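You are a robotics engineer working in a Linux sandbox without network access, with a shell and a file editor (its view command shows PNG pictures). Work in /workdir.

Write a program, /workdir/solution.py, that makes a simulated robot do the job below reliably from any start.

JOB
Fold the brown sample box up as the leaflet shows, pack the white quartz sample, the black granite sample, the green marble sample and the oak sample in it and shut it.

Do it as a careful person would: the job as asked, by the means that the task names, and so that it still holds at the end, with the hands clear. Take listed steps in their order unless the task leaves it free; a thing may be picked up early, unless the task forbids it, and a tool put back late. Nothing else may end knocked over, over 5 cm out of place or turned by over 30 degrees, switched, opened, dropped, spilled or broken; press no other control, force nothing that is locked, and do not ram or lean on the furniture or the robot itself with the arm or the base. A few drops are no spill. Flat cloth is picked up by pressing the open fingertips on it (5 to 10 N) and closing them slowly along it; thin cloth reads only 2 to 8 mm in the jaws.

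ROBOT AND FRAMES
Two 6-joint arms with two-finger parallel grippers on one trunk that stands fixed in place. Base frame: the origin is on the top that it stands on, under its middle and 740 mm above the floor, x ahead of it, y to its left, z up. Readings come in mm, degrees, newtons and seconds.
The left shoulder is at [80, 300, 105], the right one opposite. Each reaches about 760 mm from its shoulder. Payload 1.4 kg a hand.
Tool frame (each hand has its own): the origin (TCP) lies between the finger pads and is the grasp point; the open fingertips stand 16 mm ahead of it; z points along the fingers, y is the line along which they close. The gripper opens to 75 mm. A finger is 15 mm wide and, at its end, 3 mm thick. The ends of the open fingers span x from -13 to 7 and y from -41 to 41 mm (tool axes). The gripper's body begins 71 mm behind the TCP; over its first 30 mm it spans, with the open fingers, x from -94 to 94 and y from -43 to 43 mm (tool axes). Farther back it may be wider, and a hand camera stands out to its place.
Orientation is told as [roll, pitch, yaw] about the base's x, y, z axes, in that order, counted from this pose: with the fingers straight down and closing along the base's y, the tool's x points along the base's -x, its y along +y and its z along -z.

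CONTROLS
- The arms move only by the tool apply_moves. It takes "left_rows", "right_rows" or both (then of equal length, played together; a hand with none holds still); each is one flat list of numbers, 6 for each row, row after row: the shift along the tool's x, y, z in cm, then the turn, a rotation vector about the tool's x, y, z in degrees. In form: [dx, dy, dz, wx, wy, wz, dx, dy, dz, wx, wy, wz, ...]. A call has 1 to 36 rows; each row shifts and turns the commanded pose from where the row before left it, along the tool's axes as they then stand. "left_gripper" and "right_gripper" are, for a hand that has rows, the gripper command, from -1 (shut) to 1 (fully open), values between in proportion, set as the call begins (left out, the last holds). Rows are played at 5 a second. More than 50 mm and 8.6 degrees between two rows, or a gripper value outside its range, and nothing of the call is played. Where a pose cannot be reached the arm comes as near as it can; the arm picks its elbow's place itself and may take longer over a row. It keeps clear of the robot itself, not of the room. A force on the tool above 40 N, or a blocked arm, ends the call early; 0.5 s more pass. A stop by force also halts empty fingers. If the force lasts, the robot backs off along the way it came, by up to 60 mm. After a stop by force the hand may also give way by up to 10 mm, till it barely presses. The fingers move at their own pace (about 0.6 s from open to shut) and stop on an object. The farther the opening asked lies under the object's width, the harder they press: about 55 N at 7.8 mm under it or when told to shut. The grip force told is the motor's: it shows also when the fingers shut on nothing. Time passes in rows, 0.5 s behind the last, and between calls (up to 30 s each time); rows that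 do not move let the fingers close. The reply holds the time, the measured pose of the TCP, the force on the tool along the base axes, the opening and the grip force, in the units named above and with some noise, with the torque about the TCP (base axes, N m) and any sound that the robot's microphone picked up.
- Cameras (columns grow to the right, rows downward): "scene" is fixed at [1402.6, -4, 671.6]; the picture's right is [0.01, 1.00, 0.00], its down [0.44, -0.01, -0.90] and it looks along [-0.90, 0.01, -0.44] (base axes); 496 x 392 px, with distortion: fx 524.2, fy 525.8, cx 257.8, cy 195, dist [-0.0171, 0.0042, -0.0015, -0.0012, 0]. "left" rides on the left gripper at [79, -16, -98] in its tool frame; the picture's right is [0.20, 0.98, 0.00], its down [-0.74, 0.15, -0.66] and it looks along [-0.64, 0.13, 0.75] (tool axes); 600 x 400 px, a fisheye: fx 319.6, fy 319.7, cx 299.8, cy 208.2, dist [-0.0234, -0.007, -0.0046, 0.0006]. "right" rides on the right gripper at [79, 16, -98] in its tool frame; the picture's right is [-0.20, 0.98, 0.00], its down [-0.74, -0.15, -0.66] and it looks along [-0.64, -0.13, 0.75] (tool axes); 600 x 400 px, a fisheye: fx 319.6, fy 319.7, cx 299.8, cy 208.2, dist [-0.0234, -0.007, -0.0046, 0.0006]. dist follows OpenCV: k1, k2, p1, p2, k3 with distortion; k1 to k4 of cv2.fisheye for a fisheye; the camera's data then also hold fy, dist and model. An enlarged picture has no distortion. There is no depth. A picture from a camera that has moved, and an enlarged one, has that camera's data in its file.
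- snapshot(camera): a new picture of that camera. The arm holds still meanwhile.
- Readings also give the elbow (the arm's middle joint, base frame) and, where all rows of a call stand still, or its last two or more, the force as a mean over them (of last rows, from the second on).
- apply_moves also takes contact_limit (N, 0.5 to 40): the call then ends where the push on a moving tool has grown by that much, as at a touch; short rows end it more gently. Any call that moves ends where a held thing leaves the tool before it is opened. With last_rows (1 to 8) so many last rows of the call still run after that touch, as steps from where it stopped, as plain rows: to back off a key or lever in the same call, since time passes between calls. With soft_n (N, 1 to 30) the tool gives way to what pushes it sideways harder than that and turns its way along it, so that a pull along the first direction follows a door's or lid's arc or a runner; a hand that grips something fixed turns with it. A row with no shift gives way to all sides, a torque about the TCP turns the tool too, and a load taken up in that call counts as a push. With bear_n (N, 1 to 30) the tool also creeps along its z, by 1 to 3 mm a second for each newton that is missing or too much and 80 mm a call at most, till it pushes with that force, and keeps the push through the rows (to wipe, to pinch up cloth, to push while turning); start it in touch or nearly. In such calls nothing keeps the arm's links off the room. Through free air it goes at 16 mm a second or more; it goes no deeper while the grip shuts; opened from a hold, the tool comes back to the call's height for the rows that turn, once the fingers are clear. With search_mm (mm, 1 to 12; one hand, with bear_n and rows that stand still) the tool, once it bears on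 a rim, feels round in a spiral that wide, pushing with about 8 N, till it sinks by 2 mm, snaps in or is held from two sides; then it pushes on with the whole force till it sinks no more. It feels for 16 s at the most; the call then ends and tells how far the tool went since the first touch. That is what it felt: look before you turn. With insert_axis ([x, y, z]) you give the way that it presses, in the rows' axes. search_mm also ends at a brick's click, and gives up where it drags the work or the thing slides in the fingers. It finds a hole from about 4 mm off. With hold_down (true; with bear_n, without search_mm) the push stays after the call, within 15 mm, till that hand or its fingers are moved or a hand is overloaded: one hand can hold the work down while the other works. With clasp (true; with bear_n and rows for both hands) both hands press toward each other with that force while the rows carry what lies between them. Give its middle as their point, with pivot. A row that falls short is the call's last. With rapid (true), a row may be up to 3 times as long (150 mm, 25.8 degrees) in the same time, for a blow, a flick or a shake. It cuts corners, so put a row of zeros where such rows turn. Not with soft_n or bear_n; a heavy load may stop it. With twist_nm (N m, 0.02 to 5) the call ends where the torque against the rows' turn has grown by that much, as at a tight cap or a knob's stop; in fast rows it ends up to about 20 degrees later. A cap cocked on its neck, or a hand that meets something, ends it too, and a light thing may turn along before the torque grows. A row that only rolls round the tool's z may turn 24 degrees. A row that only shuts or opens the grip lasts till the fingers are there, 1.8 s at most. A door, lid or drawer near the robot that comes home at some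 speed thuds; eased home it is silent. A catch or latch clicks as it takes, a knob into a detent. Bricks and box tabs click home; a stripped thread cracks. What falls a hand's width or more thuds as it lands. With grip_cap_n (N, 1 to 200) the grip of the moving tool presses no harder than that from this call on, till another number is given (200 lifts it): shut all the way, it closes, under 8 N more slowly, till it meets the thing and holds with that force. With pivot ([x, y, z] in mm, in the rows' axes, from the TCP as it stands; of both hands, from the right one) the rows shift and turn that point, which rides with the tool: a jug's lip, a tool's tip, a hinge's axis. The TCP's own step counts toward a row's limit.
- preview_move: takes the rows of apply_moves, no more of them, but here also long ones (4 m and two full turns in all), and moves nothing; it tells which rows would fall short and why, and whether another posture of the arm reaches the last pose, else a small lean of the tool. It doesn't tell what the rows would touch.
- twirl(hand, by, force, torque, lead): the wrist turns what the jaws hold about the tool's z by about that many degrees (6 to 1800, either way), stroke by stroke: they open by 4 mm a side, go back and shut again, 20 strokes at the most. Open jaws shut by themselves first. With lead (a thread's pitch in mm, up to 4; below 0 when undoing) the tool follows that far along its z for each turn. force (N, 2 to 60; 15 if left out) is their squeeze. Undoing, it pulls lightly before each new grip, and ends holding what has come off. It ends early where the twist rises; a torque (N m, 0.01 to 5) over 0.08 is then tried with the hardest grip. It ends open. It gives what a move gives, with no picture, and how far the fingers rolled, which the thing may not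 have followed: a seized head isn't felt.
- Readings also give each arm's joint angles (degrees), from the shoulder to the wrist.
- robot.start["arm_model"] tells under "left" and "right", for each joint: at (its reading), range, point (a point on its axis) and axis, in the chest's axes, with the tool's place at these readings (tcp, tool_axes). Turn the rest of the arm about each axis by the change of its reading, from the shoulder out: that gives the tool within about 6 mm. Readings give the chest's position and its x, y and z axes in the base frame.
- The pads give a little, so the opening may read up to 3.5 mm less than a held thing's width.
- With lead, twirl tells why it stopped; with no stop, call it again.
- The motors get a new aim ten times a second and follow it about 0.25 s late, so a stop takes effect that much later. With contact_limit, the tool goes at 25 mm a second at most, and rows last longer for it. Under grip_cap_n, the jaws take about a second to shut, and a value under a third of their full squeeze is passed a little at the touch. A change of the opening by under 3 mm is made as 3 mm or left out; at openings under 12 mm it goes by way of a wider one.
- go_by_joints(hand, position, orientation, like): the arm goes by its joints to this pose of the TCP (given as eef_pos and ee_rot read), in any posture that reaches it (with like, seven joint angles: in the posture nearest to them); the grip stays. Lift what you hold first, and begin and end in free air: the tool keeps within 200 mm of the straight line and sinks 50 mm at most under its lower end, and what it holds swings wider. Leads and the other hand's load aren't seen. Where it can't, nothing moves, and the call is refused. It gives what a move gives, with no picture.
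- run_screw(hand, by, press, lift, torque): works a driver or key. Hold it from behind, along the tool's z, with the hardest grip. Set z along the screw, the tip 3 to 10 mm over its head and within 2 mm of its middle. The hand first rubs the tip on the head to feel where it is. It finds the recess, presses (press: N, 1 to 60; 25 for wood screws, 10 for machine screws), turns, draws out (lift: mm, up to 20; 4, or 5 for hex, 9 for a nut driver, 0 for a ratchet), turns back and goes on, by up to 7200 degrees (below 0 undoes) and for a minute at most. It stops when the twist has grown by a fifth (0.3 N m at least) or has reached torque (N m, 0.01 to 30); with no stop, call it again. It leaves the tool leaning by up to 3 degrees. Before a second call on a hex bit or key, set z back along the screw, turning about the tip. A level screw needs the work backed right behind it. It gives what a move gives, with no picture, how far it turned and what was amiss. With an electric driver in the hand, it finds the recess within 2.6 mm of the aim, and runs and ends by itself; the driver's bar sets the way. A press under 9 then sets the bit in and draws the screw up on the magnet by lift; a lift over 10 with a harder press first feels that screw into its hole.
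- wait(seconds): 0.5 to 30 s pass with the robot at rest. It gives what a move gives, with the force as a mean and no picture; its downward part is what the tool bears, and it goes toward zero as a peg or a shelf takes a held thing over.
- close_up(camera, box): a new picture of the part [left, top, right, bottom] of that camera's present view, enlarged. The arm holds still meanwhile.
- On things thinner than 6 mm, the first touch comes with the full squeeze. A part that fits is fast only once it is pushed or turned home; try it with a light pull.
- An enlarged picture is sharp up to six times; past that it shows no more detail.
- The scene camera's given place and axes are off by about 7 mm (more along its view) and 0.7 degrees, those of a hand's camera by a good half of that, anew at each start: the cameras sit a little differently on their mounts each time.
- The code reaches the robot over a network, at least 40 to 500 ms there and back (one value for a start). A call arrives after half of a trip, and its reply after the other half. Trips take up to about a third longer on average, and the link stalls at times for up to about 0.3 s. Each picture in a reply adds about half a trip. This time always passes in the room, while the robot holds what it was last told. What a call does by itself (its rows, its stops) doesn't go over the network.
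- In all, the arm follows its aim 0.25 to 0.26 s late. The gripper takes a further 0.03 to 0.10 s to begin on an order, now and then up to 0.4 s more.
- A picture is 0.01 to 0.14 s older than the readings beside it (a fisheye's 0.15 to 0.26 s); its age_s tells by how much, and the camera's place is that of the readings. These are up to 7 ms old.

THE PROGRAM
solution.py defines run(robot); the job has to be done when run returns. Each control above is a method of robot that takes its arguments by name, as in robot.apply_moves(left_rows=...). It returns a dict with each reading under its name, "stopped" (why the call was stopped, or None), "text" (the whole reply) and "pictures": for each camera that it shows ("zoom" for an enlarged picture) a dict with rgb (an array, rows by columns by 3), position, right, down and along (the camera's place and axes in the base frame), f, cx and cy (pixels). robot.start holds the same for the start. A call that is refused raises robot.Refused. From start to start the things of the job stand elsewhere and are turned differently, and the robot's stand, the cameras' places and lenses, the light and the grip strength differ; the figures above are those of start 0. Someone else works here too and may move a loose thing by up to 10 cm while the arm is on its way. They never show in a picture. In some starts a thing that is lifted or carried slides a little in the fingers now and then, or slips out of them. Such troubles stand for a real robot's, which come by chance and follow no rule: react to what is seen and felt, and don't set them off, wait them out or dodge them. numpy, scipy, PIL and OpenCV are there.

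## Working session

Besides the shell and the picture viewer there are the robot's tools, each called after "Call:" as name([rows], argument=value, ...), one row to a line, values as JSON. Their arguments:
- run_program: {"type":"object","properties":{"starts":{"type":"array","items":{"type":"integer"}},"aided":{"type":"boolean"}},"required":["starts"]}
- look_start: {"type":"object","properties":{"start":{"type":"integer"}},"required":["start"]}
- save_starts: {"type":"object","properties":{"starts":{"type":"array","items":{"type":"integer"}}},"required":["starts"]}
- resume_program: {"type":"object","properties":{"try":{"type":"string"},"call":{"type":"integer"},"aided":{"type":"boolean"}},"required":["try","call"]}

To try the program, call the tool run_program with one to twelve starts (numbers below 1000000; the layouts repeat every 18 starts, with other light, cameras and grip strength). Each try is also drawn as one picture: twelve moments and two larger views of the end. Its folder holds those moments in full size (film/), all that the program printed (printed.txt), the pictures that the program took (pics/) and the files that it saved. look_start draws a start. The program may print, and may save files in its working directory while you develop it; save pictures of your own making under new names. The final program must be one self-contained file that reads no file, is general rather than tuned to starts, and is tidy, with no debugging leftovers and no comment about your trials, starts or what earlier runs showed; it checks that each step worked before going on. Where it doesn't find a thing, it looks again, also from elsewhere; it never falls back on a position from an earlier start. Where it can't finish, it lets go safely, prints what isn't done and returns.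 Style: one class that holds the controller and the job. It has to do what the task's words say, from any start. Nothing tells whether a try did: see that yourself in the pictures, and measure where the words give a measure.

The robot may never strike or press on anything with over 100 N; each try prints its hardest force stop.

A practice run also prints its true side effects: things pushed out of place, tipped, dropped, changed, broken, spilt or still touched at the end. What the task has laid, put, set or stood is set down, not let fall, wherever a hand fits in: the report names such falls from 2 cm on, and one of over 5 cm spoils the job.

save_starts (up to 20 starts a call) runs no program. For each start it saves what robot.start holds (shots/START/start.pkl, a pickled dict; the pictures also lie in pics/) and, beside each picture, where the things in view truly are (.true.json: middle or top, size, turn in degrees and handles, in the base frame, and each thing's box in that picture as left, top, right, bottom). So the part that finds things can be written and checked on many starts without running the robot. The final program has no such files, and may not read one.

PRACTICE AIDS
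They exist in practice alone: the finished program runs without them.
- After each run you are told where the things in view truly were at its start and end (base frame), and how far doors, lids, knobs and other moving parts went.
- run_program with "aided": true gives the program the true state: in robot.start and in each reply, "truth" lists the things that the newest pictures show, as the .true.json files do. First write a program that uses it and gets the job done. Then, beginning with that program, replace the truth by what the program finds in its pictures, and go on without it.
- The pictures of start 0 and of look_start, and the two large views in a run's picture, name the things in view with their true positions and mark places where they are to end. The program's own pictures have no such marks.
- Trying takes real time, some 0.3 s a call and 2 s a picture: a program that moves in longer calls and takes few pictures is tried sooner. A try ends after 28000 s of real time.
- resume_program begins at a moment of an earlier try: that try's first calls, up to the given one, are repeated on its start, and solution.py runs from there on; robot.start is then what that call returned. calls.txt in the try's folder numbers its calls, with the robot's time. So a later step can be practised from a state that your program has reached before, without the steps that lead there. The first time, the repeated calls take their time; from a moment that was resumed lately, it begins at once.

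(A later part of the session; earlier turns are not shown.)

```bash
cd /workdir; cat src/g_fold.py
```

```text
    # -------------------------------------------------------------------------------- working on the box

    def work(self, *aims, mm=30., still=0):
        """Takes the working hand through aims in the box's frame, while the other one holds the box."""
        if self.rehearsal is not None:
            self.rehearsal += aims
            return
        ways = {self.worker: [self.in_room(aim._replace(tip=aim.tip + self.level * UP)) for aim in aims]}
        if self.holding:
            ways[OTHER[self.worker]] = [bearing(self.holding, aim.push) for aim in ways[self.worker]]
        self.move(ways, mm, still)

    def pause(self, seconds):
        if self.rehearsal is None:
            self.call('wait', seconds=seconds)

    def height_reached(self):
        return 0. if self.rehearsal is not None else self.pose(self.worker)[0][2] - self.level

    def land(self, aim):
        """Sets the working hand down on the table. Its heights then count from where it has felt the table."""
        self.work(raised(aim, 20), raised(aim, 8), raised(aim, 2), raised(aim, -5))
        self.level = self.height_reached()

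    def has_sample(self):
        return abs(self.jaws(self.worker) - SAMPLE) < 5

    def hold_lid(self, angle, force):
        if self.rehearsal is None:
            aim = self.in_room(behind_lid(0, 90, angle, push=-force * UP))
            self.holding = aim._replace(axes=self.holding.axes)

    # -------------------------------------------------------------------------------- the manoeuvres
    # They are written in the box's frame. A style is one way to hold the hand for them.

    def riding(self, aim, goal):
        """The aims of a hand that rides along with the box to a goal."""
        way = self.place + shift_to(goal, self.place) * np.linspace(0, 1, 11)[:, None]
        aims = self.in_box(carried(aim, *frame_of(way)))._replace(jaws=np.full(len(way), aim.jaws))
        return [picked(aims, index) for index in range(len(way))]

    def arrive(self, goal, doubts):
        if self.rehearsal is None:
            self.place = np.array(goal)
            self.doubt(PLACE, doubts)

    def drag(self, goal, y, heading, side):
        """Slides the flat blank with the fingertips pressed on it. They slip a little, so they go farther than it is to."""
        touch, shift = Aim(np.array([0, y, CARD]), tool(heading, 20, heading + side)), (goal - self.place) * [1, 1, 0] @ frame_of(self.place)[0]
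        way = shift / (length(shift) + .1)
        end = touch._replace(tip=touch.tip + 1.1 * shift + 6 * way)
        self.work(raised(touch, 75))
        self.work(raised(touch, 20), raised(touch, 6), touch, touch._replace(push=-9 * UP))
        self.work(touch._replace(push=3.5 * way - 9 * UP), end._replace(push=3.5 * way - 9 * UP), mm=8, still=1)
        self.work(end._replace(push=-6 * UP), end, raised(end, 10), raised(end, 75))
        self.arrive(goal, 2 * [5 + length(shift) / 8] + [3])

    def carry(self, goal, wall, way, lean):
        """Slides the box over the table by one of its walls."""
        opened, aims = on_wall(wall, way, lean, 32), self.riding(on_wall(wall, way, lean), goal)
        self.work(raised(opened, 50))
        self.work(opened, mm=15)
        self.work(aims[0], still=3)
        self.work(*aims[1:], mm=15)
        opened = self.riding(opened, goal)[-1]
        self.work(opened, still=2)
        self.work(raised(opened, 50))
        self.arrive(goal, (6, 6, 3))

    def fold_side(self, sign, flip):
        """Bends a side up by a pad's friction on its edge till a fingertip gets under it, then far beyond square."""
        at = across(sign * HALF * EX, sign * EX, flip)
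        if self.angles[f'{NAME[sign]} side'] < 40:
            self.work(at(WALL + 7, 65, 40, 4.5))
            self.land(at(WALL + 7, 0, 40, 4.5))
            self.work(at(WALL + 7, 0, 40, 4.5, (0, -3)), at(WALL - 2, 0, 40, 4.5, (-7, -4)), at(WALL - 4, 0, 40, 4.5, (-15, -6)))
            for angle, lift in ((17, 4.4), (30, 5.3)):
                self.work(swept(at, WALL - 4, angle, 4.5 - angle / 3, 15, lift), mm=4)
            self.work(at(WALL - 4, 13, 40, 0, (-3, 0)), at(WALL + 7, 13, 40, 4.5), at(WALL + 7, -3, 40, 10), mm=7)
            self.work(at(WALL + 7, 0, 40, 10, (0, -2)), at(WALL - 2, 0, 40, 10, (-6, -2)))
            self.work(at(WALL - 4, 0, 40, 10, (-11, -2)))
            for angle, force in ((25, 11), (45, 8), (60, 5)):
                self.work(swept(at, WALL - 4, angle, 10 - angle / 6, force, 5.3), mm=4)
        else:
            self.work(at(45, 80, 16))
            self.work(at(45, 30, 16))
        self.work(at(13, 37, 16, 0, (-5, 0)), at(-10, 36, 16, 4, (-4, -1)), at(-29, 30, 16, 8, (-4.5, -2)), mm=6)
        self.pause(8)
        self.work(at(-26, 40, 16, 8), at(20, 60, 16, 4), at(30, 80, 16))

    def nudge_side(self, sign, flip):
        at = across(sign * HALF * EX, sign * EX, flip)
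        self.work(at(35, 80, 0))
        self.work(at(35, 36, 0), at(6, 36, 0), at(6, 36, 0, 0, (-1, 0)), at(30, 45, 0), at(30, 80, 0), mm=10)

    def fold_ear(self, sign, end):
        """Sweeps an ear round with one finger, pinches it toward its side wall, and sets that wall upright again.
        The finger leans so as to push low down: a push on the ear's top would tip the wall in and jam the ear."""
        crease, out, on = np.array([sign * HALF, end * EAR_CREASE, 0.]), sign * EX, end * EY

        def at(x, y, high=30., jaws=46., lean=0., push=ZERO):
            return by_finger(crease + out * x + on * (y + 6) + high * UP, tool(90 * end, lean, 90 - 90 * sign), jaws, sign * end, push)

        def round_at(angle):
            (c, s), inward, upward = cos_sin(angle), np.clip(angle / 45 - 1, 0, 1), np.clip(angle / 90 - .5, 0, 1)
            return at(7 + 5 * inward - (46 - 6 * inward) * s, (45 - 9 * inward) * c + 1.5, 20 + 10 * upward, 46, 18 - 18 * upward,
                      -1.5 * (out * c + on * s) * np.clip(angle / 30, 0, 1))

        first = min(self.angles[f'{NAME[sign]} {END[end]} ear'] - 32, 40)
        self.work(raised(round_at(first), 58))
        self.work(*map(round_at, np.linspace(first, 135, 12)), mm=9)
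        self.work(at(-22, -38, jaws=24), mm=10, still=2)
        self.work(at(-5, -40, jaws=8)._replace(jaws=5 if end > 0 else 12), mm=10, still=5)
        self.work(at(-26, -25), at(-26, -25, 62), at(-24, -48, 62), at(-24, -48, 36), at(-44, -48, 36), at(-44, -48, 80), mm=12)

    def crease_top(self, flip):
        """Bends the inner wall up by its edge and back over the front wall, which creases the wall's top."""
        at, edge = across(-HALF * EY, -EY, flip), -HALF - FRONT_END
        self.work(at(edge + 7, 65, 40, 4.5))
        self.land(at(edge + 7, 0, 40, 4.5))
        self.work(at(edge + 7, 0, 40, 4.5, (0, -3)), at(edge - 2, 0, 40, 4.5, (-7, -4)), at(edge - 3, 0, 40, 4.5, (-11, -5)))
        for far, high, lean, push in ((95, 14, 2, (-10, 0)), (87, 33, 0, (-7, 0)), (72, 49, 0, (-6.5, -1.5)), (55, 52, -3, (-6, -2.5))):
            self.work(at(far, high, 40, lean, push), mm=4)
        for bend, push in ((95, (-4.5, -3)), (110, (-3.5, -3.5)), (125, (-2.5, -4))):
            self.work(at(*on_strip(12, bend, 35), 8, 0, push), mm=6)
        self.pause(6)
        self.work(at(45, 62, 8), at(85, 70, 8), at(90, 90, 8), mm=12)

    def raise_front(self, flip):
        """Takes the front wall up by the inner wall, which stands on it."""
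        at = across(-HALF * EY, -EY, flip)
        first, bend = self.angles['front wall'], self.angles['wall top'] + self.angles['inner wall']

        def held(wall, strip, jaws=0., force=0.):
            (c, s), (far, high) = cos_sin(wall), 26 * np.array(cos_sin(strip))
            return at(WALL * c + far, WALL * s + high + CARD / 2, jaws, 0, (-force * s, force * c), 0)

        self.work(raised(held(first, first + bend, 44), 50))
        self.work(held(first, first + bend, 44), mm=15)
        self.work(held(first, 90), still=3)
        for angle in np.linspace(first, 90, 7)[1:]:
            self.work(held(angle, 90, 0, 4), mm=8)
        self.pause(5)
        self.work(held(70, 90, 0, 2), held(45, 90), mm=10)
        self.work(held(45, 95, 44), still=2)
        self.work(raised(held(45, 95, 44), 45))

    def lock_front(self, flip):
        """Rolls the inner wall over the ears with one finger, pinches it to the front wall and draws its tabs home."""
        at = across(-HALF * EY + 12 * tool(90 * flip - 90)[:, 0], -EY, flip)
        first, bend = self.angles['front wall'], self.angles['wall top'] + self.angles['inner wall']

        def inner(far, high, jaws=52, push=(0, 0)):
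            return at(far, high, jaws, 0, push, -1)

        def astride(high, jaws, down=0):
            return at(-3.3 - max(jaws - 12, 0) / 2, high, jaws, 0, (0, -down), 0)

        if first < 80 or bend < 150:
            far, high = on_strip(first, bend, 33)
            self.work(inner(far + 25, 110))
            self.work(inner(far + 25, high), mm=15)
            self.work(inner(far, high), mm=8)
            for wall, more, push in ((38, 58, (-1, 0)), (55, 62, (-1, 0)), (70, 66, (-1, -.5)), (85, 72, (-1, -1.5)),
                                     (88, 88, (0, -4)), (88, 104, (0, -5)), (88, 118, (.5, -5))):
                if wall > min(first + 5, 86):
                    self.work(inner(*on_strip(wall, max(more, bend + 5), 37), push=push), mm=6)
            self.work(inner(-36, 30, 46, (0, -7)), mm=5)
            self.work(inner(-30, 26, 38, (0, -7)), mm=5)
        else:
            self.work(astride(85, 38))
        for _ in range(4):
            self.work(astride(22, 24, 4), mm=15, still=1)
            self.work(astride(22, 12, 4), still=2)
            self.work(astride(10, 24, 2), still=2)
            if self.height_reached() < 18:
                break
        else:
            raise RuntimeError('the inner wall does not come down')
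        self.work(astride(8, 18), still=2)
        self.work(astride(8, 12), still=2)
        self.heard = ''
        for self.squeeze in (16, 8, 12, 8, 12):
            self.work(astride(20, 16), still=1)
            self.work(astride(20, 0), still=6)
            self.work(astride(10, 0, 14), mm=4)
            self.work(astride(6, 16), still=2)
            if 'click' in self.heard:
                break
        self.squeeze, top = FULL_GRIP, Aim(np.array([0, 5.5 - HALF, WALL + 2]), tool(90 * flip - 90))
        self.work(astride(8, 26), still=1)
        self.work(astride(80, 26), mm=15)
        self.work(raised(top, 30), still=2)
        self.work(raised(top, 8), top, top._replace(push=-17 * UP), mm=8)
        self.work(raised(top, 5), raised(top, 45))
        if self.rehearsal is None:
            if 'click' not in self.heard:
                raise RuntimeError('the tabs have not clicked home')
            self.locked = True

    def raise_back(self, way, lean):
        """Tips the box back by its front wall. That creases the back wall, which then holds the lid up."""
        grip = partial(on_wall, FRONT, way, lean)
        self.work(raised(grip(36), 50))
        self.work(grip(36), mm=15)
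        self.work(grip(), still=3)
        self.work(*[raised(grip(tilt=tilt), -3) for tilt in range(10, 91, 10)], mm=12)
        self.pause(8)
        self.work(*[raised(grip(tilt=tilt), -1) for tilt in range(75, -1, -15)], mm=15)
        self.work(grip(36), still=2)
        self.work(raised(grip(36), 50))

    def roll_wing(self, sign, slant):
        """Takes a wing of the raised lid between the fingers and rolls it up."""
        back, lid = self.angles['back wall'], self.angles['lid']
        high, (c_slant, s_slant) = max(back, 44 - lid), cos_sin(slant)

        def at(back, angle, jaws=0., twist=0.):
            (origin, along, inward), (c, s) = on_lid(back, lid), cos_sin(angle)
            out = sign * EX * c + inward * s
            return Aim(origin + along * (226 - LID_CREASE) + sign * WING_CREASE * EX + 23 * out,
                       fingers(-along * c_slant - out * s_slant, -out), jaws, ZERO, -sign * twist * along)

        first = np.clip(self.angles[f'{NAME[sign]} lid wing'], 0, 60)
        self.work(drawn_back(at(back, first, 40), 55))
        self.work(at(back, first, 40), mm=15)
        self.work(at(back, first), still=3)
        self.work(at(high, first), *[at(high, angle, twist=.15) for angle in np.linspace(first, 130, 7)[1:]])
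        self.pause(3)
        self.work(at(high, 110), at(high, 90), at(back, 76))
        self.work(at(back, 76, 24), still=2)
        self.work(drawn_back(at(back, 76, 24), 55))

    def roll_flap(self, way, slant):
        """Rolls the lid's flap up. It is left short of square: its spring is what keeps the lid shut."""
        back, lid, (c_slant, s_slant) = self.angles['back wall'], self.angles['lid'], cos_sin(slant)

        def at(back, angle, jaws=0., twist=0.):
            (origin, along, inward), (c, s) = on_lid(back, lid), cos_sin(angle)
            out = along * c + inward * s
            return Aim(origin + along * (FLAP_CREASE - LID_CREASE) + 14 * out - 5 * way * EX,
                       fingers(-out * c_slant - way * EX * s_slant, -way * EX), jaws, ZERO, twist * EX)

        first = np.clip(self.angles['lid flap'], 0, 45)
        self.work(drawn_back(at(back, first, 40), 55))
        self.work(at(back, first, 40), mm=15)
        self.work(at(back, first), still=3)
        self.work(*[at(back + t * (4 - lid - back), first + t * (112 - first), twist=.15) for t in np.linspace(0, 1, 9)[1:]], mm=15)
        self.pause(8)
        self.work(at(9 - lid, 85), at(20 - lid, 65))
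        self.work(at(20 - lid, 60, 44), still=2)
        self.work(drawn_back(at(24 - lid, 58, 44), 55))

    def press_wing(self, sign, heading, lean):
        """Presses a wing flat onto the lid, so that it springs back to a little more than square."""
        axes = tool(heading, lean, 90 - 90 * sign)

        def at(far, high, inward=0., down=0.):
            return Aim(np.array([sign * (WING_CREASE + far), 205, high]), axes, 0., np.array([-sign * inward, 0, -down]))

        self.work(at(40, 75))
        self.work(at(40, 22))
        self.work(at(10, 25, 1), at(-5, 27, 4), at(-20, 23, 4, 1), mm=7, still=2)
        self.work(at(-26, 15, 3, 3), at(-27, 7, 1, 6), mm=5)
        self.pause(2)
        self.work(at(-15, 30), at(10, 75), mm=12)

    def set_down(self, held):
        """Sets the sample down, and lets go of it once it has felt that the sample stands."""
        held = held._replace(jaws=0.)
        self.work(raised(held, 62))
        self.work(raised(held, 22), raised(held, 8), raised(held, 3), raised(held, -1.5), mm=15)
        if self.rehearsal is None:
            if not self.has_sample() or self.height_reached() > held.tip[2] + 16:
                raise RuntimeError('the sample does not stand in its place')
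            self.carrying = None
        self.work(held._replace(jaws=54), still=2)
        self.work(raised(held, 70)._replace(jaws=54))

    def put_in(self, slot, heading, lean):
        self.set_down(Aim(np.array([*slot, CARD + GRIP_HEIGHT]), tool(heading, lean, heading + 180)))

    def fold_lid(self, heading):
        """Creases the lid. That takes a push which would slide the box, unless the other hand holds it."""
        way = lid_way(heading, self.angles, 48)
        self.work(way[0])
        self.work(*way[1:8], mm=20)
        self.work(*way[8:], mm=12)
        self.pause(2)
        self.work(behind_lid(heading, 90, 20), behind_lid(heading, 65, 20, 118), behind_lid(heading, 45, 15, 130, 25),
                  behind_lid(heading, 45, 15, 170, 45), mm=20)

    def shut_lid(self, heading, toward_front, x):
        """Bends the flap in while the other hand, which holds the lid ajar, lowers it."""
        axes = tool(heading, 50, toward_front)

        def at(lid, angle, far, force=0., off=0.):
            (origin, along, inward), (c, s) = on_lid(90, lid), cos_sin(angle)
            out, into = along * c + inward * s, inward * c - along * s
            return Aim(origin + along * (FLAP_CREASE - LID_CREASE) + far * out - (4 + off) * into + x * EX, axes, 0., force * into)

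        self.work(at(70, 60, 28, off=25))
        self.work(at(70, 60, 28), at(70, 80, 28, 2), at(70, 106, 28, 3.5), mm=8)
        self.hold_lid(78, 2)
        self.work(at(78, 104, 22, 4), mm=6)
        self.hold_lid(80, 2)
        self.work(at(78, 104, 16, off=30), mm=10)
        self.hold_lid(86, 3)
        self.work(raised(drawn_back(at(78, 104, 16, off=30), 30), 20))

    def press_lid(self, flip):
        """Presses with one finger on the lid and one on the front wall, which leaves the lid flush."""
        at = across(-HALF * EY, -EY, flip)
        self.work(at(-2, 100, 24))
        self.work(at(-2, 62, 24), at(-2, WALL + 3, 24), at(-2, WALL + 1, 24, 0, (0, -5)), mm=8)
        self.work(at(-2, 60, 24), at(-2, 100, 24))
```

```bash
cd /workdir; cat src/h_job.py
```

```text
    # -------------------------------------------------------------------------------- the steps

    def front_steps(self, angles):
        """Like the other lists of steps, this gives them in groups. Within a group their order is free."""
        flips, on_floor = either_hand((1, -1)), partial(presses, [(0, 25)], 15)
        beside = {sign: partial(presses, [(-25 * sign, 0)], 15) for sign in NAME}
        yield [Step(f'fold the {name} side up', partial(self.fold_side, sign), flips, beside[sign], {f'{name} side': (78, 69)})
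               for sign, name in NAME.items() if max(angles[f'{name} {which} ear'] for which in END.values()) < 25]
        yield [Step(f'fold the {name} {which} ear in', partial(self.fold_ear, sign, end), either_hand(),
                    partial(presses, [(-35 * sign, -20 * end)], 12), {f'{name} {which} ear': (88, 72) if end < 0 else (93, 84)})
               for (sign, name), (end, which) in product(NAME.items(), END.items())]
        if angles['front wall'] < 22:
            yield [Step('crease the wall top', self.crease_top, flips, on_floor, {'wall top': (62, 35)})]
            yield [Step('fold the front wall up', self.raise_front, flips, partial(presses, [(0, 5)], 15),
                        {'front wall': (45, 22), 'wall top': (50, 0), 'left side': (79, 0), 'right side': (79, 0)})]
        yield [Step(words, partial(self.nudge_side, sign), flips, beside[sign], {f'{name} side': (79, 75)}) for sign, name in NAME.items()
               if self.tries[words := f'set the {name} side upright'] <= self.tries['lock the front wall']]
        yield [Step('lock the front wall', self.lock_front, flips, on_floor, {name: (angle, 999) for name, angle in LOCKED.items()})]

    def lid_steps(self, angles):
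        on_floor = partial(presses, [(0, -40), (0, -5)], 12)
        wings = [Step(f'bend the {name} wing', partial(self.roll_wing, sign), either_hand((0, 15, 30)), on_floor,
                      {f'{name} lid wing': (70, 55), 'back wall': (38, 0)}) for sign, name in NAME.items()]
        flap = Step('bend the flap', self.roll_flap, either_hand((1, -1), (0, 20)), on_floor, {'lid flap': (58, 40), 'back wall': (22, -9)})
        if not all(is_done(step, angles) for step in wings + [flap]):
            yield [Step('fold the back wall up', self.raise_back, either_hand((1, -1), (20, 35, 50)), None, {'back wall': (38, 25)})]
        yield wings
        yield [flap]
        yield [Step(f'set the {name} wing', partial(self.press_wing, sign), either_hand((0, 90, 180, 270), (0, 15, 25)),
                    lambda angles, sign=sign: presses([(-40 * sign, 112)], 12, {**angles, 'back wall': 0, 'lid': 0}),
                    {f'{name} lid wing': (98, 88), 'back wall': (15, -9)}) for sign, name in NAME.items()]

    def grip_on(self, name, hand, lean):
        """The best grip on a sample with this hand, for putting it down at this lean, and the room that it has."""
        x, y, yaw = self.samples[name]
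        turns = list(product((0, 12), yaw + np.arange(0, 360, 90)))
        grips = [Aim(np.array([x, y, TRAY_FLOOR + GRIP_HEIGHT]), tool(turn, lean + more, turn + 180), 62.) for more, turn in turns]
        rooms = self.room_of(hand, stacked([stacked([raised(grip, 40), raised(grip, 70)]) for grip in grips]), ZERO)[0]
        reach, middles, _ = bulk(hand, stacked(grips))
        others = np.array([(*place[:2], TRAY_FLOOR) for other, place in self.sample_places().items() if other != name] + [999 * UP])
        gaps = np.minimum(gap_between(middles, RADII, others, np.full(len(others), 26)), clear_of_box(self.in_box(stacked(grips)), self.angles))
        rooms = np.min([rooms, 3 * reach, gap_to_robot(middles), 2 * gaps + 5], 0)
        best = np.argmax(rooms.clip(max=ENOUGH) + rooms / 10 - np.array(turns)[:, 0] / 2)
        return rooms[best], grips[best]

    def packing_steps(self, angles):
        for name in [name for name in SLOTS if name not in self.packed]:
            styles = {}
            for hand, lean in product(HANDS, PICK_LEANS):
                if self.grip_on(name, hand, lean)[0] > LEAST:
                    for heading in (0, 90, 180, 270):
                        if clear_of_box(Aim(np.array([*SLOTS[name], CARD + GRIP_HEIGHT]), tool(heading, lean, heading + 180), 54.), angles) > 1:
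                            styles.setdefault(hand, []).append((heading, lean))
            if not styles:
                raise RuntimeError(f'no hand reaches the {name} sample')
            yield [Step(f'pack the {name} sample', partial(self.put_in, SLOTS[name]), styles, None, {}, name)]

    def shutting_steps(self, angles):
        on_front = presses([(0, 3.5 - HALF)], 8, {**angles, 'back wall': 90, 'lid': 48}, WALL + 2)
        yield [Step('fold the lid up', self.fold_lid, either_hand((0, 180)), lambda _: on_front, {'back wall': (42, 25), 'lid': (18, 8)})]
        styles = [(heading, to, 90 + to) for heading in range(0, 360, 45) for to in (-60, -90, -120)]
        ajar = {**angles, 'back wall': 90, 'lid': 70, 'lid flap': 100}
        step = Step('shut the lid', self.shut_lid, {'left': styles}, lid_lifts, {'back wall': (90, 80), 'lid': (88, 80), 'lid flap': (90, None)})
        gaps = clear_of_box(self.rehearse(step, ajar).aims['left'], ajar)[:, 3]
        yield [step._replace(styles=dict.fromkeys(HANDS, [style for style, gap in zip(styles, gaps) if gap > 0]))]
        yield [Step('press the lid home', self.press_lid, either_hand((1, -1)), None, {'lid': (90, 88)})]

    def groups_left(self):
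        """The groups of steps still to do, each with the angles that those before it will leave."""
        angles = self.angles
        for groups in [self.front_steps] * (not self.locked) + [self.lid_steps, self.packing_steps, self.shutting_steps]:
            for group in groups(angles):
                if group := [step for step in group if step.sample or not is_done(step, angles)]:
                    yield group, angles
                    angles = reduce(after, group, angles)

    def plans_left(self):
        return [self.rehearse(step, reduce(after, group[:index], angles)) for group, angles in self.groups_left() for index, step in enumerate(group)]

    # -------------------------------------------------------------------------------- the job

    def get_ready(self):
        """Draws the hands in, and finds the box, the samples and what else is on the table."""
        self.lenses = {camera: self.shot_of(camera, picture) for camera, picture in self.reading['pictures'].items()}
        for hand in HANDS:
            self.resync(hand)
        self.move({hand: [drawn_in(hand, SIDE[hand] * azimuth_of(self.aim[hand].tip - FOOT[hand]))] for hand in HANDS})
        shots = [self.lenses[hand] for hand in HANDS] + self.survey()
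        self.map_table(shots)
        self.find_box(shots)
        self.map_table(shots + self.find_samples(list(SLOTS), self.tray_middle()))

    def make_room(self, group):
        """Slides the box to where the hands can do one of these steps, unless they can where it is. Gives that step's plan."""
        plans, goal = [self.rehearse(step, self.angles) for step in group], None
        for _ in range(8):
            rooms = [self.room_for(plan, self.place) for plan in plans]
            room, plan = max(rooms), plans[np.argmax(rooms)]
            if room >= FAIR and (goal is None or not self.handles()):
                return plan
            if goal is None:
                chains = [self.plans_left()] if self.handles() else [[plan] for plan in plans]
                goal = max(map(self.find_place, chains), key=lambda found: found[1])[0]
                if room >= LEAST and (goal is None or max(self.room_for(plan, goal) for plan in plans) < room + 3):
                    return plan
                if goal is None:
                    raise RuntimeError('there is no room for it')
            if room >= LEAST and apart(goal, self.place) < 20:
                return plan
            self.carry_out(self.move_toward(goal))
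            self.inspect([])
        raise RuntimeError('the box does not get to its place')

    def box_has_stayed(self, *cameras):
        place = self.place
        self.track([self.snap(camera) for camera in cameras])
        return apart(self.place, place) < 15

    def fetch(self, name, hand, lean):
        """Picks a sample up, after a look at it from just above."""
        for _ in range(3):
            grip = self.grip_on(name, hand, lean)[1]
            self.go_to({hand: raised(grip, 70)})
            blocks = self.blocks_in(self.snap(hand), grip.tip, 24)
            if not blocks or blocks[0].merit < 5 or not looks_like(blocks[0].shares, name, self.packed):
                self.find_samples([name for name in SLOTS if name not in self.packed], grip.tip)
                raise RuntimeError(f'the {name} sample is not where it was')
            self.samples[name] = blocks[0].place
            grip, hover = self.grip_on(name, hand, lean)[1], grip
            if length(grip.tip - hover.tip) < 10 and length(turn_of(grip.axes.T @ hover.axes)) < 20:
                break
        self.move({hand: [raised(grip, 30), raised(grip, 10), grip]}, mm=15)
        self.move({hand: [grip._replace(jaws=0.)]}, still=4)
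        if not self.has_sample():
            raise RuntimeError(f'the {name} sample is not in the hand')
        self.carrying = name, grip
        self.move({hand: [raised(grip, 62)._replace(jaws=0.)]}, mm=20)

    def put_back(self):
        """After a mishap with a sample: sets it down where it came from, or finds it if it has slipped out."""
        name, grip = self.carrying
        if self.has_sample():
            self.go_to({self.worker: raised(grip, 62)._replace(jaws=0.)})
            self.set_down(self.in_box(grip))
        else:
            self.carrying = None
            self.find_samples([name], self.pose(self.worker)[0])

    def carry_out(self, plan):
        """Does a step with the hands that have the most room for it. They look before they touch the box."""
        choice = self.choose(plan, self.place)
        if not choice.hand:
            raise RuntimeError(f'there is no room to {plan.step.words}')
        self.worker, self.level, helper = choice.hand, 0., OTHER[choice.hand]
        if plan.step.sample:
            self.fetch(plan.step.sample, self.worker, choice.style[1])
        if choice.hold:
            hold = [picked(choice.hold, index) for index in range(len(choice.hold.tip))]
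            self.go_to({helper: self.in_room(hold[0])})
            if not self.box_has_stayed('scene', helper):
                raise RuntimeError('the box has been moved')
            self.move({helper: [self.in_room(aim) for aim in hold[1:]]}, mm=20)
            self.holding = self.aim[helper]
            if plan.step.holds is lid_lifts:
                self.angles = {**self.angles, 'back wall': 90, 'lid': 70}
        self.go_to({self.worker: self.in_room(picked(choice.aims, 0))})
        if not self.box_has_stayed(*['scene'] * (not self.holding), self.worker):
            raise RuntimeError('the box has been moved')
        plan.step.script(*choice.style)
        if plan.step.sample:
            self.packed.append(plan.step.sample)
            del self.samples[plan.step.sample]
        if self.holding:
            hold, self.holding = self.holding, None
            self.move({helper: [raised(hold, 0), raised(hold, 80 - hold.tip[2])]})

    def back_off(self):
        """After a mishap: eases the hands, frees them from the card and takes them up."""
        self.holding, self.squeeze = None, FULL_GRIP
        for hand in sorted(HANDS, key=lambda hand: hand != self.worker):
            aim = Aim(*self.pose(hand), self.aim[hand].jaws if self.carrying else max(self.aim[hand].jaws, 24))
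            with suppress(RuntimeError):
                if aim.tip[2] < 150:
                    self.move({hand: [aim]}, still=2)
                    self.move({hand: [raised(drawn_back(aim, 25), 10), raised(drawn_back(aim, 40), max(20, 65 - aim.tip[2]))]}, mm=15)
            self.resync(hand)
        if self.carrying:
            self.put_back()

    def attempt(self, group):
        """Does one step of a group and measures what has come of it."""
        step, creases = group[0], []
        try:
            plan = self.make_room(group)
            step = plan.step
            creases = [name for name, (_, least) in step.result.items() if least is not None]
            self.carry_out(plan)
            self.angles = after(self.angles, step)
        except RuntimeError as trouble:
            print(f'Trying to {step.words}: {trouble}.')
            self.back_off()
        self.tries[step.words] += 1
        self.inspect([name for name in creases if not (self.locked and name in LOCKED)])

    def run(self):
        words = 'find the box and the samples'
        try:
            self.get_ready()
            while group := next(self.groups_left(), [None])[0]:
                words = max((step.words for step in group), key=self.tries.__getitem__)
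                if self.tries[words] >= MOST_TRIES:
                    raise RuntimeError('it has not worked in several tries')
                self.attempt(group)
        except (RuntimeError, self.robot.Refused) as trouble:
            print(f'Not done: could not {words} or go on from there, since {trouble}.')
            with suppress(RuntimeError):
                self.back_off()
        with suppress(RuntimeError):
            self.go_to({})


def run(robot):
    BoxPacker(robot).run()
```

```bash
cd /workdir; cat src/e_see.py
```

```text
    # -------------------------------------------------------------------------------- seeing

    def state(self):
        return np.r_[(*self.offset.values(), self.place, [self.angles[name] for name in CREASES], np.zeros(6))]

    def camera(self, shot, state=None):
        """The true place and axes of the camera that took a picture."""
        state = self.state() if state is None else state
        errors, jolt = state[ERRORS[shot.camera]], state[JOLT]
        if shot.camera == 'scene':
            return shot.eye + errors[:3], turn_by(errors[3:]) @ shot.axes
        tip, axes = forward(shot.camera, shot.joints + errors)
        axes = turn_by(jolt[3:]) @ axes
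        return tip + jolt[:3] + axes @ (shot.eye + self.mount[shot.camera]), axes @ shot.axes

    def spots(self, shot, points, state=None):
        eye, axes = self.camera(shot, state)
        return pixels(shot.picture, (points - eye) @ axes)

    def shot_of(self, camera, picture):
        tip, axes = self.read(camera) if camera in HANDS else (ZERO, np.eye(3))
        edges = edge_maps(picture['rgb'])
        shot = Shot(camera, picture, inverse(camera, tip, axes) if camera in HANDS else None, (picture['position'] - tip) @ axes,
                    axes.T @ np.stack([picture[key] for key in ('right', 'down', 'along')], 1),
                    edges, softened(edges, 2, 41).astype(np.float16), np.zeros(edges.shape[2:], np.uint8))
        shot.clear[4:-4, 4:-4] = 1
        if camera in HANDS:
            cv2.circle(shot.clear, (round(picture['cx']), round(picture['cy'])), 400, 0, 160)
            shot.clear[335:] = 0
            for side in (1, -1):
                corners = (FINGER + self.jaws(camera) / 2 * EY) * [1, side, 1]
                cv2.fillConvexPoly(shot.clear, cv2.convexHull(pixels(picture, (corners - shot.eye) @ shot.axes).astype(np.int32)), 0)
        eye, axes = self.camera(shot)
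        parts = [(height * UP, POLE_FOOT_RADIUS if height < POLE_FOOT_HEIGHT else POLE_RADIUS + height / 30) for height in range(10, 700, 20)]
        for hand in HANDS:
            parts += list(zip(balls(hand, self.joints(hand), self.jaws(hand)), RADII))[:FIRST_FOREARM if hand == camera else None]
        for middle, radius in parts:
            ray = (middle - eye) @ axes
            if ray[2] > .3 * length(ray):
                cv2.circle(shot.clear, pixels(picture, ray).astype(int).tolist(), int(picture['f'] * (radius + 5) / length(ray)), 0, -1)
        return shot

    def snap(self, camera, points=None):
        """A new picture. That of the scene camera is enlarged on these points, or on the box."""
        if camera in HANDS:
            return self.shot_of(camera, self.call('snapshot', camera=camera)['pictures'][camera])
        spots = self.spots(self.lenses[camera], self.in_room(Aim(card_points(self.angles)[1], np.eye(3))).tip if points is None else points)
        size = self.lenses[camera].clear.shape[::-1]
        box = np.r_[(spots.min(0) - 12).clip(0, np.subtract(size, 40)), (spots.max(0) + 12).clip(40, size)]
        return self.shot_of(camera, self.call('close_up', camera=camera, box=box.tolist())['pictures']['zoom'])

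    def sighting(self, shot, state):
        """The card's lines as a picture should show them, and how much each point counts."""
        axes, origin = frame_of(state[PLACE])
        lines, seen = box_lines(dict(zip(CREASES, state[ANGLES])), (self.camera(shot, state)[0] - origin) @ axes)
        spots, ahead = self.spots(shot, np.stack([lines.points, lines.points + lines.ways]) @ axes.T + origin, state)
        return Lines(spots, ahead - spots, lines.dark), seen * shot.clear[cells_of(shot.clear, spots)] * length(ahead - spots).clip(max=1)

    def slopes(self, shot, state):
        """How the pixels of the card's lines move with each tracked number: [point, 2, number]."""
        def spots(state):
            axes, origin = frame_of(state[PLACE])
            return self.spots(shot, box_lines(dict(zip(CREASES, state[ANGLES])), None)[0].points @ axes.T + origin, state)

        return np.stack([spots(state + .01 * unit) for unit in np.eye(len(state))], -1) / .01 - spots(state)[..., None] / .01

    def snapped(self, shot, state, slopes, reaches):
        """Draws the card's lines onto the edges nearby. Gives the state, how well it matches and what the picture tells."""
        start, prior = self.state(), np.linalg.inv(self.doubts)
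        for reach in reaches:
            lines, weights = self.sighting(shot, state)
            used, offs = weights > 0, np.arange(-reach, reach + .1, .5)
            normals = (lines.ways[:, ::-1] * [-1, 1] / (length(lines.ways)[:, None] + 1e-9))[used]
            probes = lines.points[used, None] + normals[:, None] * offs[:, None]
            layers = (lines.dark * len(DIRECTIONS) + direction_across(lines.ways))[used, None] + 0 * offs
            found = ndimage.map_coordinates(shot.edges.reshape(-1, *shot.clear.shape), [layers, probes[..., 1], probes[..., 0]], float, 1)
            found *= shot.clear[cells_of(shot.clear, probes)] / 255
            best = (found * np.exp(-(offs / reach) ** 2 / 2.9)).argmax(1)
            strength = found[np.arange(len(best)), best] * (abs(offs[best]) < reach) * weights[used]
            rows, step = dot(np.swapaxes(slopes[used], 1, 2), normals[:, None]), 0 * state
            for _ in range(4):
                trust = strength / (1 + ((offs[best] - rows @ step) / max(1, reach / 4)) ** 2) ** 1.5 / 4
                told = rows.T * trust @ rows
                step = np.linalg.solve(told + prior, rows.T @ (trust * offs[best]) + prior @ (start - state))
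            state = state + step
        matched = strength @ np.exp(-(offs[best] - rows @ step) ** 2 / 2)
        return Fit(matched - (state - start) @ prior @ (state - start) / 2, matched / (weights.sum() + 10), weights.sum(), state, told + prior)

    def aligned(self, shot):
        """The best fit of the box to a picture, sought among all states that the present doubts allow."""
        state = self.state()
        slopes, (lines, weights) = self.slopes(shot, state), self.sighting(shot, state)
        used = weights > 0
        guesses = np.random.default_rng(0).multivariate_normal(0 * state, 1.2 * self.doubts, 4000, method='cholesky')
        cells = cells_of(shot.clear, lines.points[used] + np.moveaxis(slopes[used] @ guesses.T, -1, 0))
        scores = shot.soft[(1 * lines.dark[used], direction_across(lines.ways[used]), *cells)] * shot.clear[cells] @ weights[used]
        starts = [state, *(state + guesses[np.argsort(-scores)[:6]])]
        state = max((self.snapped(shot, start, slopes, (9, 6, 4)) for start in starts), key=lambda fit: fit.score).state
        return self.snapped(shot, state, self.slopes(shot, state), (4, 3, 3))

    def take_in(self, fit):
        self.offset = {camera: fit.state[part] for camera, part in ERRORS.items()}
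        self.place, self.angles = fit.state[PLACE], dict(zip(CREASES, fit.state[ANGLES]))
        self.doubts[:-6, :-6] = np.linalg.inv(fit.certainty)[:-6, :-6]

    def outline_scores(self, shot, lines, middle, count, cell, yaws):
        """How well level lines match a picture [yaw, x, y], with their frame at each cell of a square around `middle`."""
        rim = int(length(lines.points[:, :2]).max() / cell) + 1
        grid = square_grid(middle, count + rim, cell)
        edges = np.array([[cv2.dilate(part, np.ones((3, 3))) for part in kind] for kind in shot.edges])
        scores, heights = np.zeros((len(yaws), 2 * count + 1, 2 * count + 1), np.float32), np.round(lines.points[:, 2] / 8)
        for height in np.unique(heights):
            level = Lines(*(field[heights == height] for field in lines))
            spots, along_x, along_y = self.spots(shot, grid + level.points[:, 2].mean() * UP + np.array([ZERO, EX, EY])[:, None, None])
            ways = np.array([c * (along_x - spots) + s * (along_y - spots) for c, s in zip(*cos_sin(DIRECTIONS))])
            cells = cells_of(shot.clear, spots)
            maps = softened(edges[(slice(None), direction_across(ways), *cells)], 1, int(105 / cell)) * shot.clear[cells] * length(ways).clip(max=1).astype(np.float32)
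            for score, yaw in zip(scores, yaws):
                corners = np.round(level.points @ turn_by(yaw * UP).T / cell).astype(int) + rim
                directions = np.round((azimuth_of(level.ways) + yaw) / 15).astype(int) % len(DIRECTIONS)
                for (x, y, _), direction, dark in zip(corners, directions, level.dark):
                    score += maps[int(dark), direction, x:x + 2 * count + 1, y:y + 2 * count + 1]
        return scores

    def blocks_in(self, shot, middle, reach):
        """The blocks of a sample's size that a picture shows near a point, the clearest first."""
        yaws, count, tones = np.arange(0, 90, 3.), int(reach / 2), tints(shot.picture)
        grid, scores = square_grid(middle, count, 2), self.outline_scores(shot, sample_lines(), middle, count, 2, yaws)
        cells = cells_of(shot.clear, self.spots(shot, CELLS[self.tray]))
        tray, colours = tones[(slice(None), *cells)][:, shot.clear[cells] > 0], sample_colours(*tones)
        if tray.shape[1] > 30:
            colours &= length(np.moveaxis(tones, 0, -1) - np.median(tray, 1)) > .25
        cells = cells_of(shot.clear, self.spots(shot, square_grid(middle, count + 9, 2) + (TRAY_FLOOR + SAMPLE_HEIGHT) * UP))
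        *shares, shown = ndimage.uniform_filter(1. * np.array([*colours * shot.clear, shot.clear])[(slice(None), *cells)], (1, 19, 19))[:, 9:-9, 9:-9]
        shares = shares / shown.clip(.5)
        merits = scores.max(0) * shares.sum(0).clip(0, .7) ** .5
        return [Block(merits[cell], np.array([*grid[cell][:2], yaws[scores[(slice(None), *cell)].argmax()]]), shares[(slice(None), *cell)])
                for cell in peaks_of(merits, grid, 6, lambda a, b: length(a - b) / SAMPLE) if merits[cell] > 3.5]

    def map_table(self, shots):
        """Maps what stands on the table and where it ends. What no picture shows is kept off as a low thing."""
        views = []
        for camera in ERRORS:
            own = [(shot, tints(shot.picture), cells_of(shot.clear, self.spots(shot, CELLS))) for shot in shots if shot.camera == camera]
            bright, yellow, red = np.hstack([tones[(slice(None), *cells)][:, shot.clear[cells] > 0] for shot, tones, cells in own])
            lit = np.percentile(bright + yellow, 90)
            pale = .45 * np.median(yellow[woody(bright + yellow - lit, yellow, red)])
            for shot, (bright, yellow, red), cells in own:
                labels = ndimage.label(woody(bright + yellow - lit, yellow, red) & (yellow > pale) & (shot.clear > 0))[0]
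                wood = (np.bincount(labels.ravel()) > labels.size / 30)[labels] & (labels > 0)
                far = np.where(shot.clear[cells], length(CELLS - self.camera(shot)[0]) if camera in HANDS else 740, 999)
                views.append([far] + [field[cells] for field in (bright + yellow - lit, yellow, red, wood)])
        far, warmth, yellow, red, wood = np.swapaxes(views, 0, 1)
        shown, patch = far < 750, np.ones((3, 3))
        other = ndimage.binary_dilation(ndimage.binary_opening(shown & (wood == 0), patch[None]), patch[None])
        table = ndimage.binary_opening((shown & ~other).any(0), patch)
        table |= (length(CELLS[..., None, :2] - MOUNTS[:, :2]) < MOUNTS[:, 2] + 25).any(-1)
        blue = np.take_along_axis(shown & (yellow < .12) & (warmth < -.45), far.argmin(0)[None], 0)[0]
        self.tray = largest_patch(ndimage.binary_opening(blue & largest_patch(table), patch[:2, :2]))
        beside_tray = distances_to(self.tray) < 30
        dark = shown.any(0) & ~(shown & ((warmth > -.42) | (red > .45))).any(0)
        void = ndimage.binary_dilation(ndimage.binary_opening(dark & ~beside_tray, patch, 3), patch, 2) & ~table & ~self.tray
        tall = ndimage.binary_closing(ndimage.binary_opening(shown.any(0) & ~table & ~void & ~beside_tray, patch, 2), patch, 3)
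        labels, count = ndimage.label(tall)
        tall &= ndimage.mean(largest_patch(table), labels, range(count + 1))[labels] > .2
        self.to_void, self.to_tall = distances_to(void), distances_to(tall)
        self.to_thing = distances_to(ndimage.binary_opening(~table & ~void, patch) | self.tray | tall)

    # -------------------------------------------------------------------------------- looking

    def doubt(self, part, by):
        index = np.arange(len(self.doubts))[part]
        self.doubts[index, index] += np.square(by)

    def worth(self, shot, creases):
        """How much a picture tells of the box's place, and of the angles of these creases."""
        state, bent_state = self.state(), self.state()
        bent_state[ANGLES] += 4 * np.isin(CREASES, creases)
        lines, weights = self.sighting(shot, state)
        (x, y), (along_x, along_y) = (self.sighting(shot, bent_state)[0].points - lines.points).T, lines.ways.T
        return np.sqrt(weights.sum()) + 2 * np.sqrt(weights @ abs(x * along_y - y * along_x).clip(max=3))

    def view(self, target, creases=None, hands=HANDS, shunned=()):
        """Takes a picture of a point (of the box, if creases are given), from elsewhere than the shunned ones."""
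        options = []
        for hand in hands:
            aims = viewpoints(hand, target, (215, 265) if creases is not None else (250, 300, 350))
            joints = joints_for(hand, aims)
            middles = balls(hand, joints, 75.)
            rooms = np.min([3 * spare(joints), self.gap_to_all(middles),
                            gap_between_arms(middles, bulk(OTHER[hand], REST[OTHER[hand]])[1]), np.full(len(joints), 30)], 0)
            for index in np.flatnonzero(rooms > ENOUGH):
                shot = self.lenses[hand]._replace(joints=joints[index] - self.offset[hand])
                eye = self.camera(shot)[0]
                merit = (eye - target)[2] / 8 if creases is None else self.worth(shot, creases)
                merit += min([length(eye - self.camera(old)[0]) for old in shunned] + [160]) / 8 + rooms[index] / 3
                options.append((merit - length(joints[index] - self.joints(hand)) / 50, hand, picked(aims, index)))
        if not options:
            raise RuntimeError('no camera gets a view')
        _, hand, aim = max(options, key=lambda option: option[0])
        self.go_to({hand: aim})
        return self.snap(hand)

    def view_box(self, creases=(), **options):
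        wanted = np.isin(list(PANELS), creases)[OWNERS]
        points = box_lines(self.angles, None)[0].points
        target = .7 * points[wanted].mean(0) + .3 * points.mean(0) if wanted.any() else points.mean(0) / 2
        return self.view(self.in_room(Aim(target, np.eye(3))).tip, creases, **options)

    def follow(self, shots):
        """Corrects what is tracked by the pictures that match it, and gives their fits."""
        fits = []
        for shot in shots:
            self.doubt(ERRORS[shot.camera], .1 * (shot.camera in HANDS))
            fits.append(self.aligned(shot))
            if fits[-1].match > MATCH:
                self.take_in(fits[-1])
        return fits

    def locate_box(self, shots, middle, reach):
        """The likeliest places of the box around a point."""
        yaws, count = np.arange(-180, 180, 3.), int(reach / 5)
        lines, seen = box_lines(self.angles, 999 * UP)
        lines, scores = Lines(*(field[seen & (abs(lines.ways[:, 2]) < .15)] for field in lines)), 0
        for shot in shots:
            bright, yellow, red = tints(shot.picture)
            wood = cv2.morphologyEx(np.uint8(woody(bright + yellow - 5.7, yellow, red)), cv2.MORPH_CLOSE, np.ones((9, 9)))
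            found = self.outline_scores(shot._replace(clear=shot.clear * cv2.erode(wood, np.ones((9, 9)))), lines, middle, count, 5, yaws)
            scores = scores + ndimage.maximum_filter(found, (3, 9, 9), mode='wrap').clip(0) ** 2 + found / 10
        places = square_grid(middle, count, 5) + yaws[:, None, None, None] * UP
        return [places[index] for index in peaks_of(scores, places, 4, lambda a, b: apart(a, b) / 60)]

    def settle_on(self, guesses, shots):
        """Takes the guess at the box's place that fits the pictures best, and tells whether it fits them well."""
        offset, angles, doubts, outcomes = self.offset, self.angles, self.doubts, []
        for guess in guesses:
            self.offset, self.place, self.angles, self.doubts = offset, guess, angles, doubts.copy()
            self.doubt(PLACE, FIRST_DOUBTS[PLACE])
            fits = [fit for fit in self.follow(shots) if fit.match > MATCH]
            outcomes.append((sum(fit.score for fit in fits), len(fits), self.offset, self.place, self.angles, self.doubts))
        _, count, self.offset, self.place, self.angles, self.doubts = max(outcomes, key=lambda outcome: outcome[0])
        if count <= len(shots) / 2:
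            self.offset, self.angles, self.doubts = offset, angles, doubts
        return count > len(shots) / 2

    def survey(self):
        """Pictures of the table all round, from the hands held high and from the scene camera."""
        shots = []
        for swings in ((0, 0), (-45, 15), (-85, 25), (25, -85), (15, -45)):
            self.go_to({hand: drawn_in(hand, swing) for hand, swing in zip(HANDS, swings)})
            shots += [self.snap(hand) for hand, swing in zip(HANDS, swings) if swing <= 0]
        self.go_to({})
        return shots + [self.snap('scene', np.array([(0, 300, 0), (0, -480, 0), (300, -480, 0), (560, -100, 0), (560, 200, 0)]))]

    def find_box(self, shots):
        """Finds the box from these pictures and from nearer ones, which it adds to them."""
        for turn in range(3):
            guesses, views = self.locate_box(shots[-12:], (250, 0), 400), []
            self.place = guesses[turn]
            for hand in ('left', 'left', 'right', 'right'):
                with suppress(RuntimeError):
                    views.append(self.view_box(hands=[hand], shunned=views))
            shots += views
            for hand in HANDS:
                error = mount_error([shot for shot in shots if shot.camera == hand], self.robot.start[f'{hand}_opening'])
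                self.mount[hand] = self.mount[hand] if error is None else error
            if self.settle_on(guesses, views + [self.snap('scene')]):
                return
        raise RuntimeError('the box is not to be seen')

    def measure(self, creases, shots):
        """Finds the angles of these creases, each by trying them all. Tells whether the pictures leave no doubt."""
        jolts, sure = [fit.state[JOLT] for fit in self.follow(shots)], True
        for name in creases:
            angles, scores = np.arange(-9, 140, 3.), []
            for self.angles[name] in angles:
                scores.append(0.)
                for shot, jolt in zip(shots, jolts):
                    lines, weights = self.sighting(shot, np.r_[self.state()[:-6], jolt])
                    scores[-1] += shot.soft[(1 * lines.dark, direction_across(lines.ways), *cells_of(shot.clear, lines.points))] @ weights
            self.angles[name] = angles[np.argmax(scores)]
            sure &= max(scores) > np.max(scores, where=abs(angles - self.angles[name]) > 15, initial=-99) + 2
            self.doubt(ANGLES.start + CREASES.index(name), 3)
        return sure

    def track(self, shots):
        """Follows the box in these pictures. Where they do not show it as they should, it is sought around its place."""
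        known = self.offset, self.place, self.angles, self.doubts.copy()
        if any(fit.shown > 40 and fit.match < GOOD_MATCH[shot.camera] for shot, fit in zip(shots, self.follow(shots))):
            guesses = [known[1], self.place]
            self.offset, self.place, self.angles, self.doubts = known
            wide = self.snap('scene', self.place * [1, 1, 0] + 380 * toward(np.arange(0, 360, 45)))
            self.settle_on(guesses + self.locate_box(shots + [wide], self.place, 130), shots + [wide])

    def inspect(self, creases):
        """Measures where the box is and how these creases stand."""
        self.doubt(PLACE, (3, 3, 2))
        self.doubt([ANGLES.start + CREASES.index(name) for name in creases], 6)
        self.angles, shots = dict(self.angles), []
        for turn in range(3):
            shots.append(self.view_box(creases, shunned=shots[1:]))
            if not turn:
                shots.insert(0, self.snap('scene'))
                self.track(shots)
            if self.measure(creases, shots):
                break

    def find_samples(self, names, middle):
        """Finds these samples near a point, looking from more and more sides till each has shown its own colour."""
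        taken = [place for name, place in self.sample_places().items() if name not in names]
        blocks, shots, middle = [], [], middle * [1, 1, 0]
        for turn in range(7):
            target = middle + 20 * UP + (turn > 3) * 110 * toward(120 * turn)
            with suppress(RuntimeError):
                shots.append(self.view(target, shunned=shots))
                blocks += [block for block in self.blocks_in(shots[-1], target, 170)
                           if all(length((block.place - place)[:2]) > 25 for place in taken)]
            found = merged(blocks)
            if turn and len(found) >= len(names):
                merits = np.array([block.merit * block.shares.clip(0, .5) for block in found]).T[[list(SLOTS).index(name) for name in names]]
                rows, columns = optimize.linear_sum_assignment(np.log(merits + .1), True)
                if merits[rows, columns].min() > 3:
                    self.samples.update({name: found[column].place for name, column in zip(names, columns)})
                    return shots
        raise RuntimeError('a sample is not to be seen')

    def sample_places(self):
        return {**self.samples, **{name: self.in_room(Aim(np.array([*SLOTS[name], 0]), np.eye(3))).tip for name in self.packed}}

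    def tray_middle(self):
        if not self.tray.any():
            raise RuntimeError('the tray is not to be seen')
        return CELLS[self.tray].mean(0)
```

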